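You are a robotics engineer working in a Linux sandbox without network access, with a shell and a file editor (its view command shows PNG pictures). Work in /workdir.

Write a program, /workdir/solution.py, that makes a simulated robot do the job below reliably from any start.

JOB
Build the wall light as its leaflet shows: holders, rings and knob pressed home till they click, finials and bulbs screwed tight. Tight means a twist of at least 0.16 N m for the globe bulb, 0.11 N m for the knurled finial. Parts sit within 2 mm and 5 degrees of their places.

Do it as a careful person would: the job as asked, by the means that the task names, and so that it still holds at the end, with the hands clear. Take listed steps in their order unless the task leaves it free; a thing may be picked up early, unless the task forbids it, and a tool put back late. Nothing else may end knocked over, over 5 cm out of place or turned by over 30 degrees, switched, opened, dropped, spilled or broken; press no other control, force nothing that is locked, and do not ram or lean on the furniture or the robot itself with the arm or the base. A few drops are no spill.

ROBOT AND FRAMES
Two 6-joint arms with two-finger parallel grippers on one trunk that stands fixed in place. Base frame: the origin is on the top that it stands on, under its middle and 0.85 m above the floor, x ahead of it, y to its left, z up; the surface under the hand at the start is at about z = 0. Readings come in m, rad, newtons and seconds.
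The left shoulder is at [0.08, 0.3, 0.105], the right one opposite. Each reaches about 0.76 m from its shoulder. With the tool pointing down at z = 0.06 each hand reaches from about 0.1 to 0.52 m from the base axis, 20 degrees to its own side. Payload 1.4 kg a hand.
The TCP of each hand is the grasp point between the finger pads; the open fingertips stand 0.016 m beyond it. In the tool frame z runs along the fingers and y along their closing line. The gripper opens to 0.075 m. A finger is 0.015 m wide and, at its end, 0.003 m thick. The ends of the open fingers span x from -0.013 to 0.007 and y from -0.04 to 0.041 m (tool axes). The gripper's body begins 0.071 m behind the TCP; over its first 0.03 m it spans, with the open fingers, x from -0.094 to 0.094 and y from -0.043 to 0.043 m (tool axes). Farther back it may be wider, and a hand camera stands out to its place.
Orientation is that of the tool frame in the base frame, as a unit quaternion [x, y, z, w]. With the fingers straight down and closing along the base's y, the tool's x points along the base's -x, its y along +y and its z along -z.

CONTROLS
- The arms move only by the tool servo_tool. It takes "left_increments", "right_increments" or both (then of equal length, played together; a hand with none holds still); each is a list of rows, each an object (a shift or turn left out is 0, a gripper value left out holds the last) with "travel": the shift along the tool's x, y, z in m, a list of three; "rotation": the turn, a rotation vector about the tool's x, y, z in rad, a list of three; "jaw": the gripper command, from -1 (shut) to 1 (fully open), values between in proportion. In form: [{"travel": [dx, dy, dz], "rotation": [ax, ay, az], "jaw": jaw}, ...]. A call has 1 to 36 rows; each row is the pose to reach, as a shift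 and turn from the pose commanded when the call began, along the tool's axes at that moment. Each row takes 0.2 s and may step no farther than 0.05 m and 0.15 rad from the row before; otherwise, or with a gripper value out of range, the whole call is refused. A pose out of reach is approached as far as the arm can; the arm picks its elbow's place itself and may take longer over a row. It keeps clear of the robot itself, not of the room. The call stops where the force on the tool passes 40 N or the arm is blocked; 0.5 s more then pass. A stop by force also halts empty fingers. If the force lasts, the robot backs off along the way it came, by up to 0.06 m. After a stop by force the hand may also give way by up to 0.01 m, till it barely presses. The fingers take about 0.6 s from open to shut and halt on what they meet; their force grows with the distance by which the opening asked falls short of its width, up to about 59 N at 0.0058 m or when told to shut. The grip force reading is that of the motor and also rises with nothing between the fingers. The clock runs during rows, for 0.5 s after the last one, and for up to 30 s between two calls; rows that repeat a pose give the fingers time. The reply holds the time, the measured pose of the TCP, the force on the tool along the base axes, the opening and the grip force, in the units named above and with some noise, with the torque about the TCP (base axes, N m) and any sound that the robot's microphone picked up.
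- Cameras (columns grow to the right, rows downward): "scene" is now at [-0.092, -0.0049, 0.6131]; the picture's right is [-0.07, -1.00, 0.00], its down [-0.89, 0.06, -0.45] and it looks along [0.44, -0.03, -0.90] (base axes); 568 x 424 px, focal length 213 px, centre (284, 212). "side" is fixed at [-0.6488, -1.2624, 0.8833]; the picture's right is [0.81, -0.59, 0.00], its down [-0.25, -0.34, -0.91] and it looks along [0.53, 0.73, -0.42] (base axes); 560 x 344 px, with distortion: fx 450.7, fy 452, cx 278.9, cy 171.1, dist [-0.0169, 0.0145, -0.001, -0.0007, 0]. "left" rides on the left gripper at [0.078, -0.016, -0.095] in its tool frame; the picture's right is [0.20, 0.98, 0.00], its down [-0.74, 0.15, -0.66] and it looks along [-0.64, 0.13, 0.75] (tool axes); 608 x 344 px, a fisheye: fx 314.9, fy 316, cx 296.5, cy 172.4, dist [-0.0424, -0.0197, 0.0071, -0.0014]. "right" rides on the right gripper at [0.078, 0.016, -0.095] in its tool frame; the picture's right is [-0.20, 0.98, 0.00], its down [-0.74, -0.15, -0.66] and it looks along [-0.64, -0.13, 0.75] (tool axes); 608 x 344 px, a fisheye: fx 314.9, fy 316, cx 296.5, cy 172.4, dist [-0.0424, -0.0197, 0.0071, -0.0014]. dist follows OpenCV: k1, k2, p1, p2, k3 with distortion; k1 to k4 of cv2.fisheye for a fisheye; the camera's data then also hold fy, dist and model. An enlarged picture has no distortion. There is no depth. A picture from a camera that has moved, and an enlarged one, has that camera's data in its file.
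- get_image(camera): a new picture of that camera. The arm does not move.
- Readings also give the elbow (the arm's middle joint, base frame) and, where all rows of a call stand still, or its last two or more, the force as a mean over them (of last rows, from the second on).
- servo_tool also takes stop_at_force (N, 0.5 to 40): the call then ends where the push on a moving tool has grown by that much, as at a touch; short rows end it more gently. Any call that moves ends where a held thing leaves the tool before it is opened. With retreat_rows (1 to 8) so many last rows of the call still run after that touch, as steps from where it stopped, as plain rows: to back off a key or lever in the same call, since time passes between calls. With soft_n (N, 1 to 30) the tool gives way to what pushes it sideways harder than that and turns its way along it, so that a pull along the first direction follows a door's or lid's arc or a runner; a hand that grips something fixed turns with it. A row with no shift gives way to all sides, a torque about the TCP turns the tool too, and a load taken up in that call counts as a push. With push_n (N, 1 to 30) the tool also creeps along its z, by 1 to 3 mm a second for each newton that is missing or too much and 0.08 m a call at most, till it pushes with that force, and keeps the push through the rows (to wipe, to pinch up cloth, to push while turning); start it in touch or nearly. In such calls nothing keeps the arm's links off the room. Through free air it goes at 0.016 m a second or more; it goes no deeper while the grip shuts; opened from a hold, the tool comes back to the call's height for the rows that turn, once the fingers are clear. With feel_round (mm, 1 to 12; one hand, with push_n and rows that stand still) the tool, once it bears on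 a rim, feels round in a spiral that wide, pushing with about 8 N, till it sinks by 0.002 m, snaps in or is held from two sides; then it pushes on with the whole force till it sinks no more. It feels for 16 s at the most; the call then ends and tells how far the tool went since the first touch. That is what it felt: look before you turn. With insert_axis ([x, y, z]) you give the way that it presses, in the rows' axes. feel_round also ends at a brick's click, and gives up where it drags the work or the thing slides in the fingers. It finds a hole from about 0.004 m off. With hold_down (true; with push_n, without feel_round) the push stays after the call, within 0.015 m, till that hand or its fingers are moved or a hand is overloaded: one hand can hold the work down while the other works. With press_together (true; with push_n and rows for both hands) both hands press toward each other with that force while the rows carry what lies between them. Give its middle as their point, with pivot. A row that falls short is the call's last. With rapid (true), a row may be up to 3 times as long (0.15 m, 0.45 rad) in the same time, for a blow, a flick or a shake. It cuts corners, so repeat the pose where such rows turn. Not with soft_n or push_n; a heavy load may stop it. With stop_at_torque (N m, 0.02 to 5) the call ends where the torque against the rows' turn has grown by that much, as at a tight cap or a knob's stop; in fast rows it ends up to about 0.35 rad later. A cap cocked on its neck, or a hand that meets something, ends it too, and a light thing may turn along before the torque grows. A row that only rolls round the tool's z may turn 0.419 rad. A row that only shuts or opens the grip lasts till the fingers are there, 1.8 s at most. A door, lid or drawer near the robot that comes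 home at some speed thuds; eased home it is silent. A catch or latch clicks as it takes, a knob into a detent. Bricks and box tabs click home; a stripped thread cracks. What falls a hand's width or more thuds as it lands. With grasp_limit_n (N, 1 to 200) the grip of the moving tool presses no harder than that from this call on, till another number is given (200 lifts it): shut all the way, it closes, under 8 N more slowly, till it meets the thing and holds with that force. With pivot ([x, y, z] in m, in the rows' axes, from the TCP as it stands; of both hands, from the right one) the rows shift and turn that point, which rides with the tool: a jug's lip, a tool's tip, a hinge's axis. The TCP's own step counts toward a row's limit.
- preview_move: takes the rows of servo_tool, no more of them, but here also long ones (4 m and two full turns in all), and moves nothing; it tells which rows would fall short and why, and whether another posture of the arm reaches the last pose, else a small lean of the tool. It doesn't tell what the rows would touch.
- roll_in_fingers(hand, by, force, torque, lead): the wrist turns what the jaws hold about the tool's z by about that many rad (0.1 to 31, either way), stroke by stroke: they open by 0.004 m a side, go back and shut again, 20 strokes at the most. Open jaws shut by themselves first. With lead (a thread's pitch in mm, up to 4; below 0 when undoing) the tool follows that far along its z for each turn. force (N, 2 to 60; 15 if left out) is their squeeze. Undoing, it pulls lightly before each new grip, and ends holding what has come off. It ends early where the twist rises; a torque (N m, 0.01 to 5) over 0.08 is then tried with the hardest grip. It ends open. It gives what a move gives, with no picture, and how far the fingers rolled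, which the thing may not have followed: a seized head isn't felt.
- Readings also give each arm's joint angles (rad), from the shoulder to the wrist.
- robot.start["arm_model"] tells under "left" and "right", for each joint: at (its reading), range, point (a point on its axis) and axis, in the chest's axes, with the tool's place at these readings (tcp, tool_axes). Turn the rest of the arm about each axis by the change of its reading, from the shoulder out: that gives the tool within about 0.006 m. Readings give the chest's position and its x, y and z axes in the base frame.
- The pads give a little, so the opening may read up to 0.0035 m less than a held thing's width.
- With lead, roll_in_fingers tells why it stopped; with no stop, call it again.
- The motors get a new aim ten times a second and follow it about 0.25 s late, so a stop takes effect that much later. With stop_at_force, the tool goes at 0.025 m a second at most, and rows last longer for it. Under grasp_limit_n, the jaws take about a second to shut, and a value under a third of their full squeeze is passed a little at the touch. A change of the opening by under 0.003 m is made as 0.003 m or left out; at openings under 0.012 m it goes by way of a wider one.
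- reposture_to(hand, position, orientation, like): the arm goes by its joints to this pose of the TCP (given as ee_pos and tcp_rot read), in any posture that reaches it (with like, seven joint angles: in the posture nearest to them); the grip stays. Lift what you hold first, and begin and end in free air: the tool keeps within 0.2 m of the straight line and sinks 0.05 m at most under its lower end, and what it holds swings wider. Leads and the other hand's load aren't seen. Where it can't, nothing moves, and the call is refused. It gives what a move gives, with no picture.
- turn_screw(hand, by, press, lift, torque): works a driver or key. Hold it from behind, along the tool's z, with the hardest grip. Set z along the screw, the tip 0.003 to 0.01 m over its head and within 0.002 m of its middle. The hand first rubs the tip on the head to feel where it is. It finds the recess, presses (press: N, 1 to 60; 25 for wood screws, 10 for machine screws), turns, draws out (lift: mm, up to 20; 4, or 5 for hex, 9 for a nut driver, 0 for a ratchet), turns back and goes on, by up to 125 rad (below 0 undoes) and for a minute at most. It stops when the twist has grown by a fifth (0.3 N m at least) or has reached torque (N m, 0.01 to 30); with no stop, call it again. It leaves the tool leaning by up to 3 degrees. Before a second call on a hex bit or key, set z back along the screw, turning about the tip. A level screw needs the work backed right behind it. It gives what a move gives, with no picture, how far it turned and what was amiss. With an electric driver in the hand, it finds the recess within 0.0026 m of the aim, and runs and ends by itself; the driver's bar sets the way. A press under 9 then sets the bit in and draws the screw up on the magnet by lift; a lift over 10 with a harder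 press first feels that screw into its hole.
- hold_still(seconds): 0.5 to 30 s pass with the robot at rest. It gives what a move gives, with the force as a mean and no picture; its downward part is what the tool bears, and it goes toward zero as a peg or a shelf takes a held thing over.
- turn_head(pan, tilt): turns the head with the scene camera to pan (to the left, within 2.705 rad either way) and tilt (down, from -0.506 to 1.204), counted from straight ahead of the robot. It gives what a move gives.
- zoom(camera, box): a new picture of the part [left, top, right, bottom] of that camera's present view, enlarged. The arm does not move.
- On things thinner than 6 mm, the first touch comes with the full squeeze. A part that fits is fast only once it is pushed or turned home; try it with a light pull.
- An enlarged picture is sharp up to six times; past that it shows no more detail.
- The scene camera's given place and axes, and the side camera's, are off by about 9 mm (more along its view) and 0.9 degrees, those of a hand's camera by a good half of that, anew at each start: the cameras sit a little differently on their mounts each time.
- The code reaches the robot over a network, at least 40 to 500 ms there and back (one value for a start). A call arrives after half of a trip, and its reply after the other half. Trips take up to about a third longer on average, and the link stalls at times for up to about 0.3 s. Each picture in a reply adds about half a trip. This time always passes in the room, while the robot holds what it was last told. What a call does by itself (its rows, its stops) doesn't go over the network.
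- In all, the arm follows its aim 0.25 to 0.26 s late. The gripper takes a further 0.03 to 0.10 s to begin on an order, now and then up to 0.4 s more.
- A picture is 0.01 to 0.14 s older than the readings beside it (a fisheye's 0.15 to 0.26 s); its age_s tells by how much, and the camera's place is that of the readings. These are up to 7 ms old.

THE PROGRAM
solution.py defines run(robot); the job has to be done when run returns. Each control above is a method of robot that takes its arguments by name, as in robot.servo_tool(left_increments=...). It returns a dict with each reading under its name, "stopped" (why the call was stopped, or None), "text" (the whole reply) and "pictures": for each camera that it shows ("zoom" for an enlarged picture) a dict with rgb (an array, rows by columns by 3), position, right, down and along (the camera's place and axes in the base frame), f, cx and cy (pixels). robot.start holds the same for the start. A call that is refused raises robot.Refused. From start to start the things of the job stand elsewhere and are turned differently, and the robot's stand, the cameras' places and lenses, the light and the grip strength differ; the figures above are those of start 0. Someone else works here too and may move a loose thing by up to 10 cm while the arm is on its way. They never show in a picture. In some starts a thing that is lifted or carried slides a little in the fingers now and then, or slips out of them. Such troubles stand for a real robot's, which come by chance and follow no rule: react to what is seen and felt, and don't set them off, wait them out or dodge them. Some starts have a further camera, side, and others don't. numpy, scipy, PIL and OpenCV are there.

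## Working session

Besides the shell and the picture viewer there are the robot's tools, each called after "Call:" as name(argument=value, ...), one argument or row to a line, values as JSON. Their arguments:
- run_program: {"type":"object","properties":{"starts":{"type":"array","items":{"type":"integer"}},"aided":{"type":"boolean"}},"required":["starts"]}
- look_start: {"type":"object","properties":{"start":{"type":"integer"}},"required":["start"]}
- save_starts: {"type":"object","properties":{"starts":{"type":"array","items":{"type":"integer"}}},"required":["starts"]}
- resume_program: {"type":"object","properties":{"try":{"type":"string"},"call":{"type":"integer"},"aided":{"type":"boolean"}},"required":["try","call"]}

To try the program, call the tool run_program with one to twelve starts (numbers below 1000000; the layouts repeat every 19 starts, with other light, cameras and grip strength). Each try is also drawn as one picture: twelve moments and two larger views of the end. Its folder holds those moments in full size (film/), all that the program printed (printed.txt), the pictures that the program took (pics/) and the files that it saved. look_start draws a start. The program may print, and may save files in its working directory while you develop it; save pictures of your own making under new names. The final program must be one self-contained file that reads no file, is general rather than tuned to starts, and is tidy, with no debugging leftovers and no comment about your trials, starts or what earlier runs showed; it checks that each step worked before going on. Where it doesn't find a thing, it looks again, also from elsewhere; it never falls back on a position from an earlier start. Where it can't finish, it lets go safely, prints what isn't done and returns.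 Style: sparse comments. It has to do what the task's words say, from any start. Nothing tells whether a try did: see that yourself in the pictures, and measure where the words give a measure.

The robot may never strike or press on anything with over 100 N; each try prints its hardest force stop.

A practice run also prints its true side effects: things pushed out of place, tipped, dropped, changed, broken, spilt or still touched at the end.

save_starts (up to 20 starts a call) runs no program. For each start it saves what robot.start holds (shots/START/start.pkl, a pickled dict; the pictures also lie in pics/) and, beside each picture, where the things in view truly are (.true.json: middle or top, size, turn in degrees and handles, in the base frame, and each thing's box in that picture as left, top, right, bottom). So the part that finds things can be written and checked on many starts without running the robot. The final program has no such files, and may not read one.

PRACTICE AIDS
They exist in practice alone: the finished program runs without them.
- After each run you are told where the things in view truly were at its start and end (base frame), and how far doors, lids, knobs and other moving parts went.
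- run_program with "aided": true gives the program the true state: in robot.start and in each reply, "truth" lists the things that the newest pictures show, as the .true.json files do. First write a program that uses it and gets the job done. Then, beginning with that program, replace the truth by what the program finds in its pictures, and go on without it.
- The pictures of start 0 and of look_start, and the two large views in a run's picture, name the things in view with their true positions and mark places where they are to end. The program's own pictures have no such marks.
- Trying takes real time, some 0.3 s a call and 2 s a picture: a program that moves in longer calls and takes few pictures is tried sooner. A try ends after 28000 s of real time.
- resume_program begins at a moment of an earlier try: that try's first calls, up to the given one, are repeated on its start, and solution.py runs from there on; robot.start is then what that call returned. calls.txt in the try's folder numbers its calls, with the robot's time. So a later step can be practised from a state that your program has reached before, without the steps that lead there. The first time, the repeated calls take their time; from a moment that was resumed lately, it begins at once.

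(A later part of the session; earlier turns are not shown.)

```bash
cd /workdir && wc -l src/*.py && grep -n "def release" -A45 src/h_handler.py
```

```text
   195 src/a_geom.py
   381 src/b_vision.py
   317 src/c_parts.py
   238 src/d_arm.py
   146 src/e_space.py
   282 src/f_bench.py
   159 src/g_survey.py
   407 src/h_handler.py
   330 src/i_job.py
    11 src/j_run.py
  2466 total
324:    def release(self, arm, rise):
325-        """Opens the fingers as far as they have room, never so far that they wedge in a shade, and lifts them off."""
326-        thing, tool, space, width = arm.held, arm.tool, self.bench.space(arm, [arm.held]), arm.held.kind.span(arm.hold)
327-        plays = (0.003,) if thing.kind is RING and self.bench.on_board(tool[:2, 3]) else (0.012, 0.008, 0.0045)
328-        thing.T, arm.held = tool @ arm.hold, None
329-        arm.open(width + max(plays, key=lambda play: min(0.003, space.hand_gap(arm, arm.q, width + play)) + 0.05 * play))
330-        log('release', arm.gap, arm.opening)
331-        if arm.opening < arm.gap - 0.001:
332-            narrower = max(arm.opening - 0.001, width + 0.0005)
333-            arm.grip(8)
334-            arm.open(narrower)
335-            log('eased', arm.gap, arm.opening)
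336-        if arm.glide(shift(z=0.01) @ tool, shift(z=rise) @ tool):
337-            arm.glide(tool @ shift(z=-rise))
338-
339-    def set_down(self, arm, targets):
340-        """Sets the held part down in the first of these poses that the arm can reach, else on whatever is below it."""
341-        thing = arm.held
342-        for target in targets:
343-            if self.carry(arm, target, SET_RISE):
344-                tool = self.tool_for(arm, target)
345-                arm.glide(shift(z=0.005) @ tool)
346-                arm.settle(shift(z=0.005) @ tool, 0.002, tries=2)
347-                stopped = arm.glide(shift(z=-0.002) @ tool, pace=0.004, free=False)
348-                log('set down', (arm.tool[:3, 3] - tool[:3, 3]) * 1e3, arm.force)
349-                if stopped or arm.tool[2, 3] - tool[2, 3] > 0.007:
350-                    arm.glide(shift(z=SET_RISE) @ tool)
351-                elif self.holding(arm):
352-                    self.release(arm, SET_RISE)
353-                    thing.T = shift(*(thing.centre - thing.kind.centre(target))[:2]) @ target
354-                    thing.askew, thing.sharpness = False, 1000
355-            if not self.holding(arm):
356-                return
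357-        any(arm.glide(shift(z=-0.025) @ arm.tool, free=False, stop_at_force=7) for _ in range(12))
358-        self.release(arm, SET_RISE)
359-        self.lose(thing, fell=True)
360-
361-    def resorts(self, arm):
362-        """All poses in which the held part might be set down; tipped ones serve where it has turned in the fingers."""
363-        thing = arm.held
364-        if thing.kind is PLATE:
365-            yield thing.T
366-        standing = list(self.rests(thing, [arm], False))
367-        yield from standing
368-        yield from self.rests(thing, [arm], True)
369-        yield thing.T
```

```bash
cd /workdir && cat src/i_job.py
```

```text
# ---------------------------------------------------------------- assembly

# a part's places on the board, the heights of its foot there and as it enters, and the lean in degrees to spare
Step = collections.namedtuple('Step', 'kind places height entry fixing lean')
Step.rise = property(lambda step: step.entry - step.height + 0.014)
STEPS = [Step(HOLDER, SEATS, 0.0222, SEAT_TOP, 'press', 18), Step(PLATE, SEATS[1:2], 0.028, 0.0598, None, 24),
         Step(FINIAL, STUDS, PLATE_TOP, STUD_TOP, 'screw', 12), Step(ROSETTE, SEATS, PLATE_TOP, HOLDER_TOP, None, 24),
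         Step(SHADE, SEATS, 0.056, HOLDER_TOP, None, 24), Step(RING, SEATS, 0.059, HOLDER_TOP, 'press', 24),
         Step(BULB, SEATS, 0.055, HOLDER_TOP, 'screw', 42), Step(KNOB, [SHAFT], 0.0225, SHAFT_TOP, 'press', 18)]
Thread = collections.namedtuple('Thread', 'pitch turns torque squeeze')
THREADS = {FINIAL: Thread(0.001, 6, 0.11, 60), BULB: Thread(0.003, 3, 0.16, 30)}
PROBES = [(0, 0)] + [(r * math.cos(a), r * math.sin(a)) for r, n in ((0.001, 5), (0.002, 9)) for a in np.arange(n) * 2 * math.pi / n]
TURN = 2 * math.pi
# how far a part has sunk once it is surely over its rim
CHAMFER, SINKS = 0.0017, {RING: 0.006, BULB: 0.0045, KNOB: 0.0075}


def swung(T, about, angle):
    return pose(p=about[:3, 3]) @ spin(angle) @ pose(p=-about[:3, 3]) @ T


class Job(Handler):
    """Fits the parts to the board."""

    def sight_board(self, arm, at, least=0.36, cover=None):
        """The fit of the board round one of its points, or of the holders through the held plate's holes.
        Its level is where that point lies for this arm."""
        bench, plate = self.bench, arm.held and arm.held.kind is PLATE
        middle = apply(arm.tool, 0.02 * EX) if plate else apply(bench.board, (*at, 0.04))
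        view = self.view_from_hand(arm, middle, 0.1 if plate else 0.085)
        if arm.held:
            cover = [(SHEET if plate else arm.held.kind.outside, inv(arm.eye) @ arm.hold)]
        elif cover:
            cover = [(cover.kind.outside, inv(view.T) @ cover.T)]
        for doubt in (1, 8) if least > 0.3 else (1,):
            spread = np.diag(vec(0.001 * doubt, 0.001 * doubt, 0.0005, 0.002, 0.002, 0.008 * doubt))
            fit = find(view, MOUTHS if plate else bench.assembly(), bench.board, spread, cover, 1000 * doubt)
            log('board', fit and round(fit.quality, 2), fit and fit.count, fit and untwist(inv(bench.board) @ fit.T) * 1e3)
            if fit and fit.quality > least:
                board = levelled(fit.T)
                fit.level = pose(p=apply(fit.T, (*at, 0.05)) - apply(board, (*at, 0.05))) @ board
                bench.move_board(levelled(fit.level))
                return fit
        return None

    def aim(self, arm, at):
        """Sights the board; where the held part hides it, first from one side."""
        fit, home, tool = self.sight_board(arm, at), arm.q, arm.tool
        for side in (0.07, -0.07) * (fit is None):
            q = arm.solve(shift(z=0.015) @ tool @ shift(y=side))
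            fit = q is not None and self.travel(arm, q, rest=2) and self.sight_board(arm, at)
            if fit and self.travel(arm, home, rest=2):
                return (self.sight_board(arm, at, 0.1) or fit).level
        return fit.level if fit else None

    def foot(self, arm, target):
        """Where the held part's foot is, from target."""
        return apply(arm.tool, arm.hold[:3, 3]) - target[:3, 3]

    def hover(self, arm, T):
        """Brings the held part to T; False where it is lost or the arm can't get there."""
        if arm.glide(self.tool_for(arm, T), pace=0.006) and not arm.empty:
            arm.refused.append(arm.q)
            return False
        arm.settle(self.tool_for(arm, T), 0.0005, arm.hold[:3, 3], tries=3)
        return self.holding(arm)

    def line_up(self, arm, step, at, board):
        """Measures the plate and the holders once more, from just over them."""
        near = self.hover(arm, board @ shift(*at, step.entry + 0.004))
        fit = near and self.sight_held(arm) and self.sight_board(arm, at)
        return fit.level if fit else board

    def enter(self, arm, step, target, size):
        """Feels the held part in over its rim, at places up to size aside; gives the place where it went in, or None."""
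        entry, push = step.entry - step.height, 4 if step.fixing == 'press' else 0
        inside = entry - SINKS.get(step.kind, CHAMFER)
        for x, y in (p for p in PROBES if norm(p) < size):
            at = lambda z: shift(x, y, entry + z) @ target
            if not self.hover(arm, at(0.003)):
                break
            before = self.foot(arm, target)  # dev
            arm.glide(self.tool_for(arm, at(-0.007)), pace=0.004, free=False, rest=2, forces=[-push * EZ])
            off = self.foot(arm, target)
            log('probe', before * 1e3, off * 1e3, round(entry * 1e3, 1), arm.force)
            found, height = shift(*off[:2] / 2 * (step.kind is not HOLDER)) @ target, off[2]
            if inside < height < entry - CHAMFER and not arm.empty:
                height = self.wiggle(arm, found, (entry - 0.007, inside - 0.006), 0.0015, 2)
            if not self.holding(arm):
                break
            if height < inside or (push and arm.clicked):
                return found
        if arm.held:
            arm.glide(self.tool_for(arm, at(0.014)))
        return None

    def press(self, arm, step, target):
        """Presses the held part home, harder and harder till it clicks."""
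        arm.grip(60)
        for force in (6, 12, 18, 24, 29, 33, 37, 41, 45):
            if arm.clicked or arm.empty or (force > 33 and arm.force[2] > 29):
                break
            if arm.glide(self.tool_for(arm, target), forces=[-force * EZ], free=False, rest=2) == 'out of reach':
                arm.refused.append(arm.q)
                break
            log('press', force, self.foot(arm, target) * 1e3, arm.force, arm.opening)
        arm.glide(arm.tool, free=False)
        return arm.clicked

    def wiggle(self, arm, target, heights, size, turns):
        """Moves the held part between two heights in small circles; the plate swivels as well."""
        poses, first = [], self.rng.uniform(0, 5 * TURN)
        for share in np.linspace(0, 1, 8 * turns + 1)[1:]:
            radius, angle = size * math.sin(math.pi * share) ** 0.5, first + share * turns * TURN
            aside = shift(*radius * heading(angle)[:2], np.interp(share, (0, 1), heights))
            poses.append(self.tool_for(arm, aside @ target @ spin(12 * radius * math.sin(1.6 * angle))))
        arm.glide(*poses, pace=0.002, turn=0.012, free=False)
        log('wiggle', np.array(heights) * 1e3, self.foot(arm, target) * 1e3, arm.force)
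        return self.foot(arm, target)[2]

    def rattle(self, arm, target, heights, force):
        """Moves the plate down the holders, pushing it to all sides in turn, so that its skirt finds the box."""
        poses, first = [self.tool_for(arm, shift(z=z) @ target) for z in np.linspace(*heights, 19)], self.rng.uniform(0, TURN)
        arm.glide(*poses, forces=[force * heading(first + 2.4 * k) for k in range(18)], pace=0.005, free=False)
        log('wiggle', np.array(heights) * 1e3, self.foot(arm, target) * 1e3, arm.force)
        return self.foot(arm, target)[2]

    def draw_off(self, arm, step, target):
        self.wiggle(arm, target, (self.foot(arm, target)[2], step.entry - step.height + 0.002), 0.001, 2)
        arm.glide(self.tool_for(arm, shift(z=step.rise) @ target))

    def lower(self, arm, step, target, size):
        """Wiggles the held part down till it rests; where it sticks, it is drawn off again. Gives its place, or None."""
        entry, plate = step.entry - step.height, step.kind is PLATE
        if not self.hover(arm, shift(z=entry + 0.003) @ target):
            return None
        log('hover', untwist(inv(nearest_like(step.kind, arm.tool @ arm.hold, target)) @ arm.tool @ arm.hold) * 1e3)
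        steps = [BOX_TOP - step.height + 0.003] if plate else np.linspace(entry - 0.005, -0.003, round(entry / 0.009) + 1)[1:-1]
        levels = [entry + 0.001, entry - 0.005, *steps, -0.003]
        for k, (high, low) in enumerate(zip(levels, levels[1:])):
            for factor in (1, 1.5, 0.7, 1.2):
                if plate and low < 0:
                    height = self.rattle(arm, target, (high, low), 3.8 * max(1, factor))
                else:
                    height = self.wiggle(arm, target, (high, low), (0.001 if k else size) * factor, 2 if k else 4)
                if not self.holding(arm):
                    return None
                if height < low + (0.0065 if k else 0.003):
                    break
                high = height + 0.0015
            else:
                self.draw_off(arm, step, target)
                return None
        arm.glide(arm.tool, free=False)
        return target

    def sweep(self, arm, tool, target, gap):
        """How far the hand can turn from tool round the upright through target: forward (clockwise) and back."""
        space, ends = self.bench.space(arm, [arm.held]), []
        for step in (-0.1, 0.1):
            angle, last = 0.0, arm.solve(tool, 0.0)
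            while last is not None:
                q, top = (arm.solve(shift(z=z) @ swung(tool, target, angle + step), 0.05) for z in (-0.003, 0.009))
                if q is None or top is None or abs(q - last).max() > 0.35 or space.hand_gap(arm, q, gap) < self.least:
                    break
                angle, last = angle + step, q
            ends.append(angle)
        return ends

    def swing(self, arm, tool, target, angles, heights, **options):
        """Turns the hand between two angles, the part between two heights; gives the stop and the angle reached."""
        shares = np.linspace(0, 1, 2 + int(abs(angles[1] - angles[0]) / 0.2))[1:]
        stopped = arm.glide(*(swung(shift(z=np.interp(s, (0, 1), heights)) @ tool, target, np.interp(s, (0, 1), angles))
                              for s in shares), free=arm.gap > 0, **options)
        middle = sum(angles) / 2
        return stopped, middle + wrap(rotvec(arm.tool[:3, :3] @ tool[:3, :3].T)[2] - middle)

    def screw(self, arm, step, target):
        """Turns the held part in, stroke by stroke; True where it came tight after its thread's turns."""
        thing, thread, tool = arm.held, THREADS[step.kind], self.tool_for(arm, target)
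        height = lambda more=0.0: thread.pitch * max(0, thread.turns - (thing.turned + more) / TURN)
        gap, angle, snug, fresh, done = step.kind.width + 0.01, 0.0, False, thing.turned == 0, False
        low, high = self.sweep(arm, tool, target, gap)
        log('sweep', low, high)
        arm.glide(shift(z=height() - 0.003) @ tool, free=False, pace=0.004)
        while thing.turned < (thread.turns + 2) * TURN and high - low > 0.25:
            if angle - low < min(0.4, (high - low) / 2):
                arm.open(gap)
                stopped, angle = self.swing(arm, tool, target, (angle, high), [height()] * 2, turn=0.28, rapid=True)
                high = angle - 0.1 if stopped else high
                if abs(self.foot(arm, target)[2] - height()) > 0.003:
                    arm.settle(swung(shift(z=height()) @ tool, target, angle), 0.002, tries=2)
            arm.grip(thread.squeeze if snug or thing.turned > 1.5 * TURN else step.kind.squeeze)
            if arm.empty:
                return False
            end = max(low, angle - 0.35) if snug else low
            stopped, reached = self.swing(arm, tool, target, (angle, end), (height() - 0.002, height(angle - end) - 0.002),
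                                          turn=0.02 if snug else 0.14, stop_at_torque=thread.torque * (1.7 if snug else 1.4))
            thing.turned, angle = thing.turned + max(angle - reached, 0.05), reached
            log('stroke', round(thing.turned / RAD), snug, (stopped or '')[:50], (self.foot(arm, target) - height() * EZ) * 1e3, arm.torque, arm.opening)
            tight = 'torque' in (stopped or '') or arm.torque[2] > thread.torque + 0.09
            done, snug, low = tight and snug, tight, angle + 0.1 if stopped and not tight else low
            if done or (fresh and high - low < 0.7 and thing.turned > 1):
                break
        arm.open(gap)
        self.swing(arm, tool, target, (angle, 0.0), [height()] * 2)
        return done and thing.turned > 0.8 * thread.turns * TURN

    def insert(self, arm, step, at):
        """Sets the held part into its place; gives that place as the arm sees it, or None."""
        place, arm.held.turned = shift(*at, step.height), 0.0
        for size in (0.0012, 0.0021, 0.0015):
            if not self.carry(arm, self.bench.board @ place, step.rise):
                break
            board = self.aim(arm, at)
            if step.kind is PLATE and board is not None:
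                board, size = self.line_up(arm, step, at, board), size - 0.0005
            if not self.holding(arm):
                break
            if board is None:
                self.park(arm)
                self.bench.track_board()
                continue
            arm.clicked = False
            target = (self.enter if step.fixing else self.lower)(arm, step, board @ place, size)
            if target is not None or not arm.held:
                return target
        if arm.held:
            self.set_down(arm, self.resorts(arm))
        return None

    def sight_place(self, step, at, arm, thing):
        """A part's pose in the frame of its place; None where it is not seen there."""
        board = self.sight_board(arm, at, cover=thing)
        if board is None:
            return None
        place, reach = shift(*at, step.height), step.entry - step.height
        board.view.cov, (side, tilt) = np.zeros((6, 6)), (3e-4, 0.03) if step.kind is HOLDER else (5e-4, 0.01)
        fit = find(board.view, step.kind.outside, board.T @ shift(z=min(reach, 0.01) / 2) @ place,
                   np.diag((side, side, 0.004, tilt, tilt, 1e-4)), [(self.bench.assembly(), board.C)], 1000)
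        off = inv(board.T @ place) @ fit.T if fit and fit.quality > 0.35 else None
        log('place', fit and round(fit.quality, 2), fit and fit.count, off is not None and (untwist(off) * 1e3, apply(off, step.kind.height * EZ)[:2] * 1e3))
        if off is None or not -0.005 < off[2, 3] < reach:
            return None
        thing.T, thing.askew = self.bench.board @ shift(z=off[2, 3]) @ place, False
        return off

    def straighten(self, arm, step, at):
        """Sets the held holder upright in its seat, where it stays as it is left."""
        for _ in range(4):
            off, place = self.sight_place(step, at, arm, arm.held), self.bench.board @ shift(*at, step.height)
            top = EZ if off is None else apply(off, HOLDER.height * EZ)
            if not 0.0006 < norm(top[:2]) < 0.005:
                break
            arm.glide(place @ pose(between(unit(top), EZ)) @ inv(place) @ arm.tool, free=False, rest=2)
            log('straighten', arm.force, arm.torque)

    def seen_seated(self, step, at, arm, thing):
        """Looks for a part in its place, if need be from a second viewpoint; one that is not there counts as fallen."""
        sight = lambda: self.sight_place(step, at, arm, thing) is not None
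        home = arm.q
        if sight() or (self.stand_over(arm, thing.centre, 0.2, thing) and sight() and self.travel(arm, home)):
            return True
        self.lose(thing, fell=True)
        return False

    def seated(self, step, at):
        """A loose part that has got into its place, if there is one."""
        p = apply(self.bench.board, (*at, 0))
        return next((t for t in self.bench.loose(step.kind) if t.upright and norm((t.T[:3, 3] - p)[:2]) < 0.005
                     and step.height - 0.005 < t.T[2, 3] < step.entry), None)

    def retake(self, thing, step, at):
        """Takes a seated part where it sits; one that is not to be fixed is drawn off and set in anew."""
        plan = self.handiest(thing, thing.T, 0.01 if step.fixing else step.rise)
        log('retake', plan.arm.name, thing.centre * 1e3)
        arm, plan.arm.clicked = plan.arm, False
        if not self.take(plan, functools.partial(self.seen_seated, step, at)):
            return arm, None
        target = pose(self.bench.board[:3, :3], (*thing.T[:2, 3], step.height))
        if step.fixing:
            return arm, target
        self.draw_off(arm, step, target)
        return arm, self.insert(arm, step, at) if self.holding(arm) else None

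    def fit(self, step, at):
        """Fits one part; after a mishap it takes the part anew, where it sits or wherever it has got to."""
        bench, place, tries, felt = self.bench, shift(*at, step.height), 0, False
        self.start_afresh()
        refusals = lambda: sum(len(arm.refused) for arm in self.arms)
        while tries < 20:
            things, before = self.locate(step.kind, apply(bench.board, (*at, 0))), refusals()
            seated = self.seated(step, at)
            if seated:
                arm, target = self.retake(seated, step, at)
            else:
                arm, felt = self.advance(things, bench.board @ place, step.rise, step.lean), False
                target = arm and self.insert(arm, step, at)
            if target is not None:
                thing = arm.held
                felt = not step.fixing or getattr(self, step.fixing)(arm, step, target) or felt
                if felt and step.kind is HOLDER:
                    self.straighten(arm, step, at)
                self.release(arm, step.rise)
                play = 0.0035 if felt else 0.0016 if seated and step.fixing == 'press' else 0
                if self.seen_seated(step, at, arm, thing) and abs(thing.T[2, 3] - step.height) < play:
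                    thing.place, thing.T = place, bench.board @ place
                    log('DONE', step.kind.name, at, felt)
                    return
                log('FAILED', step.kind.name, at, felt)
            tries += 3 if target is not None else 0.3 if refusals() > before else 1
        raise Trouble(f'the {step.kind.name} will not go home')

    def build(self):
        self.survey()
        for step in STEPS:
            for at in step.places:
                self.fit(step, at)

    def finish(self):
        """Sets down what is held, clears the hands and names what is not fitted."""
        for arm in self.arms:
            with contextlib.suppress(Trouble, self.robot.Refused):
                if self.holding(arm):
                    self.set_down(arm, self.resorts(arm))
                self.park(arm)
        fitted = [t.kind for t in self.bench.things if t.fitted]
        return [f'{s.kind.count - fitted.count(s.kind)} x {s.kind.name}' for s in STEPS if fitted.count(s.kind) < s.kind.count]
```

```bash
cd /workdir && cat src/d_arm.py
```

```text
# -------------------------------------------------------------------- arms

class Trouble(Exception):
    pass


def fisheye_pixel(lens, d):
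    r = math.hypot(d[0], d[1]) + 1e-9
    a = math.atan2(r, d[2])
    a *= 1 + sum(k * a ** (2 * i + 2) for i, k in enumerate(lens['dist']))
    return vec(lens['f'] * a * d[0] / r + lens['cx'], lens['fy'] * a * d[1] / r + lens['cy'])


class Arm:
    """Moves one arm in true coordinates; its reading errors are learnt with its own camera."""
    PLAY = vec(2.6, 0.7, 0.5, 0.7, 0.8, 1.2) * 1e-3
    DRAG = vec(4, 6, 7.5, 5.5, 5, 5) * 1e-3
    STIFF = vec(80, 80, 80, 10, 10, 10)
    # joint offsets, sag per N m, the mount's twist and the camera's twist
    USUAL = np.r_[np.zeros(6), 0, 6e-4, 1.5e-3, 4.5e-3, 0.011, 0, 0, 0, -0.004, 0, -0.014, 0, np.zeros(6)]
    DOUBT = np.r_[0.012, 0.012, 0.016, 0.05, 0.035, 0.04, 1e-6, 4e-4, 1.5e-3, 2e-3, 3e-3, 1e-6,
                  0.015, 0.011, 0.005, 0.007, 0.009, 0.01, 0.004, 0.004, 0.006, 0.006, 0.006, 0.004]

    def __init__(self, robot, name):
        self.robot, self.name = robot, name
        self.chain = Chain(robot.start['arm_model'][name], vec(*robot.start['chest position']))
        self.lens = robot.start['pictures'][name]
        self.body = Space([rod(0 * EZ, vec(*robot.start['pictures']['scene']['position']), 0.03), drum(np.eye(4), 0.06, 0, 0.04),
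                           *(s for k in (1, -1) for s in mount_solids(shift(*self.chain.base[:2] * (1, k))))])
        self.q, self.slack, self.bias = None, np.zeros(6), np.zeros(6)
        self.held, self.hold, self.gap, self.clicked, self.refused = None, None, 0.075, False, []
        self.note(robot.start)
        self.command = self.chain.fk(self.q)
        self.plain_eye = inv(self.command) @ camera_pose(self.lens)
        self.forget()

    def forget(self):
        self.sights, self.cov, self.wood = [], np.diag(self.DOUBT ** 2), WOOD
        self.adopt(self.USUAL.copy())

    def adopt(self, x):
        self.x = x
        self.mount = pose(p=self.chain.base) @ twist(x[12:18]) @ pose(p=-self.chain.base)
        self.unmount, self.eye = inv(self.mount), twist(x[18:]) @ self.plain_eye
        self.foot = shift(*apply(self.mount, self.chain.base)[:2])
        self.stand = Space(mount_solids(self.foot))

    def note(self, reply):
        get = lambda key: reply[f'{self.name}_{key}']
        q = self.chain.ik(pose(Rotation.from_quat(get('tcp_rot')).as_matrix(), get('ee_pos')))
        self.moved_to(vec(*get('joint angles'))[self.chain.used] if q is None else q)
        self.reply, self.opening = reply, get('opening')
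        self.force, self.torque = vec(*get('ft_force')), vec(*get('ft_torque'))

    def moved_to(self, q):
        if self.q is not None:
            self.slack = np.clip(self.slack + (q - self.q) / (self.PLAY + 0.001), -1, 1)
        self.q = q

    def bent(self, q, slack=0.0):
        return q + self.x[:6] + self.x[6:12] * self.chain.weight(q) - self.PLAY * slack

    def pose_at(self, q, slack=0.0):
        return self.mount @ self.chain.fk(self.bent(q, slack))

    @property
    def tool(self):
        return self.pose_at(self.q, self.slack)

    def solve(self, T, margin=0.03):
        """The joint readings at which the tool is truly at T, or None."""
        q = self.chain.ik(self.unmount @ T)
        if q is None or self.chain.margin(q - self.x[:6]) < margin - 0.02:
            return None
        q = q - self.x[:6]
        q = q - self.x[6:12] * self.chain.weight(q)
        return q if self.chain.margin(q) >= margin else None

    def sensitivity(self, q, slack=0.0):
        """The camera's pose and its twist, about the origin, for each number of the model."""
        points, axes, T = self.chain.axes(self.bent(q, slack))
        joints = adjoint(self.mount) @ np.c_[np.cross(points, axes), axes].T
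        T = self.mount @ T
        return T @ self.eye, np.c_[joints, joints * self.chain.weight(q),
                                   adjoint(self.mount @ pose(p=self.chain.base)), adjoint(T)]

    def learn(self, fit, T=None):
        """Refits the model with one more sight of a thing at T, or of the fingers."""
        floor = vec(4, 4, 4, 30, 20, 15) * 1e-4 if T is not None else vec(4, 2, 5, 20, 20, 20) * 1e-4
        weight = np.linalg.inv(4 * np.linalg.inv(fit.info + np.eye(6)) + np.diag(floor ** 2))
        self.sights.append((fit.view.q, fit.view.slack, fit.C, T, weight))
        for _ in range(3):
            H, b = np.diag(self.DOUBT ** -2.0), (self.USUAL - self.x) / self.DOUBT ** 2
            for q, slack, C, T, weight in self.sights:
                if T is None:
                    error, A = untwist(self.eye @ C), np.eye(6, 24, 18)
                else:
                    camera, A = self.sensitivity(q, slack)
                    error, A = untwist(inv(T) @ camera @ C), adjoint(inv(T)) @ A
                H, b = H + A.T @ weight @ A, b - A.T @ weight @ error
            self.cov = np.linalg.inv(H)
            self.adopt(self.x + self.cov @ b)

    def look(self, point, radius):
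        """An enlarged picture of the ball round point, with the fingers masked."""
        d = apply(inv(self.tool @ self.eye), point)
        centre = np.clip(fisheye_pixel(self.lens, d), (12, 4), (596, 340))
        half = min(max(self.lens['f'] * math.atan(radius / norm(d)), 50), 210)
        size = np.minimum((half, 0.6 * half), np.minimum(centre, vec(608, 344) - centre))
        box = [int(round(v)) for v in np.r_[centre - size, centre + size]]
        view = View(self.robot.zoom(camera=self.name, box=box)['pictures']['zoom'])
        q = self.chain.ik(view.told @ inv(self.plain_eye))
        if q is not None:
            self.moved_to(q)
        view.q, view.slack, view.wood = self.q, self.slack, self.wood
        view.T, A = self.sensitivity(self.q, self.slack)
        repeat = adjoint(self.tool) * vec(4, 4, 4, 15, 15, 15) * 1e-4
        view.cov = A @ self.cov @ A.T + repeat @ repeat.T
        for corners in finger_hulls(self.opening):
            view.block(apply(view.T @ inv(self.eye), corners))
        return view

    @property
    def empty(self):
        return self.opening < self.held.kind.span(self.hold) - 0.007

    def load(self):
        """Points of what the fingers hold, in the tool's frame, as balls of no size."""
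        if self.held:
            return np.c_[apply(self.hold, self.held.kind.rim), np.zeros(len(self.held.kind.rim))]

    def rows(self, poses, **jaw):
        moves = [untwist(inv(self.command) @ T).round(7).tolist() for T in poses]
        return {self.name + '_increments': [dict(travel=v[:3], rotation=v[3:], **jaw) for v in moves]}

    def allows(self, path):
        """Would the robot's own guard let the arm run through these joint waypoints?"""
        poses = self.spaced([q + self.bias for q in path], 0.04)
        try:
            return 'would meet' not in self.robot.preview_move(**self.rows(poses[::-1 - len(poses) // 36][::-1]))['text']
        except self.robot.Refused:
            return True

    def play(self, poses, gap=None, **options):
        """Plays commanded poses, given as the arm reads them; tells why it stopped, if it did."""
        if gap is not None:
            self.gap = min(max(gap, 0.0), 0.075)
        for first in range(0, len(poses), 36):
            batch, jaw = poses[first:first + 36], {} if gap is None else {'jaw': self.gap / 0.0375 - 1}
            reply = self.robot.servo_tool(**self.rows(batch, **jaw), **options)
            self.command = batch[-1]
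            self.note(reply)
            self.clicked |= any(sound in reply['text'].lower() for sound in ('snap', 'click'))
            stopped = reply['stopped'] or ('out of reach' if 'out of reach' in reply['text'] else None)
            if stopped:
                self.relax()
                return stopped
        return None

    def relax(self):
        """Commands the pose that the arm is in."""
        self.command = self.chain.fk(self.q + self.bias)
        try:
            self.note(self.robot.reposture_to(hand=self.name, position=self.command[:3, 3].tolist(), orientation=Rotation
                                              .from_matrix(self.command[:3, :3]).as_quat().tolist()))
        except self.robot.Refused:
            pass

    def spaced(self, path, pace, turn=0.14):
        """Rows along joint waypoints, easing in and out."""
        path = [self.chain.ik(self.command)] + list(path)
        fine = np.array([path[0]] + [a + (b - a) * s for a, b in zip(path, path[1:])
                                     for s in np.linspace(0, 1, 2 + int(abs(b - a).max() / 0.02))[1:]])
        poses = [self.chain.fk(q) for q in fine]
        steps = [max(norm(B[:3, 3] - A[:3, 3]) / pace, norm(rot_of(A, B)) / turn) for A, B in zip(poses, poses[1:])]
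        done = np.r_[0, np.cumsum(steps)] + 1e-9 * np.arange(len(poses))
        widths = [0.5] + [1] * math.ceil(done[-1] - 1.4) + [0.6, 0.3] if done[-1] > 1.4 else [1] * math.ceil(done[-1])
        marks = np.cumsum(widths) / sum(widths) * done[-1]
        return [self.chain.fk([np.interp(m, done, column) for column in fine.T]) for m in marks]

    def follow(self, path, rest=1, **options):
        """Runs through joint waypoints, leading the last one by the joints' drag."""
        last = path[-1] - ([self.q] + path)[-2]
        way = np.where(abs(last) > 0.03, np.sign(last), 0)
        self.slack = np.where(way, way, self.slack)
        rows = self.spaced(path[:-1] + [path[-1] + self.bias + self.DRAG * way], 0.04)
        stopped = self.play(rows + rows[-1:] * rest, **options)
        return stopped or self.arrived(path[-1], way, 0.7)

    def arrived(self, goal, way, gain):
        """Learns the sag from a move through free air, unless something has held the arm back."""
        if abs(goal - self.q).max() > 0.06:
            self.relax()
            return 'held back'
        self.bias = (self.bias + gain * abs(way) * (goal - self.q)).clip(-0.04, 0.04)
        return None

    def glide(self, *poses, pace=0.012, turn=0.14, forces=(), free=True, rest=1, **options):
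        """Moves in straight lines through true poses, leading each joint by its drag; at each it may press with a force."""
        start, at, path, way = self.tool, self.q, [], np.zeros(6)
        for goal, force in itertools.zip_longest(poses, forces):
            count = 1 + int(max(norm(goal[:3, 3] - start[:3, 3]) / 0.008, norm(rot_of(start, goal)) / 0.06))
            for k in range(count):
                want = self.solve(blend(start, goal, (k + 1) / count), 0.0)
                if want is None:
                    return 'out of reach'
                want = want + self.PLAY * self.slack
                want = want + self.PLAY * (np.clip(self.slack + (want - self.q) / 0.001, -1, 1) - self.slack)
                way = np.where(abs(want - at) > 0.0008, np.sign(want - at), 0)
                path.append(want + self.bias + self.DRAG * way)
                at = np.where(way, want, at)
            if force is not None:
                path.append(path[-1] + self.pressing(want, force))
            start = goal
        rows = self.spaced(path, pace, turn)
        stopped = self.play(rows + rows[-1:] * rest, **options)
        return stopped or (self.arrived(want, way, 0.6) if free else None)

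    def pressing(self, q, force):
        """How far beyond q the joints are to be commanded to press with this force."""
        return force @ self.chain.jacobian(q)[:3] / self.STIFF

    def settle(self, T, tolerance, point=0 * EZ, tries=4):
        """Brings a point of the tool to within tolerance, sideways, of where it is at T."""
        for _ in range(tries):
            off = apply(self.tool, point) - apply(T, point)
            if norm(off[:2]) < tolerance and abs(off[2]) < 0.0015 and norm(rot_of(self.tool, T)) < 0.008:
                break
            self.glide(T, rest=0)

    def grip(self, squeeze):
        self.play([self.command] * 2, 0.0, grasp_limit_n=squeeze)

    def open(self, gap):
        if abs(gap - self.gap) > 0.002:
            self.play([self.command], gap)
```

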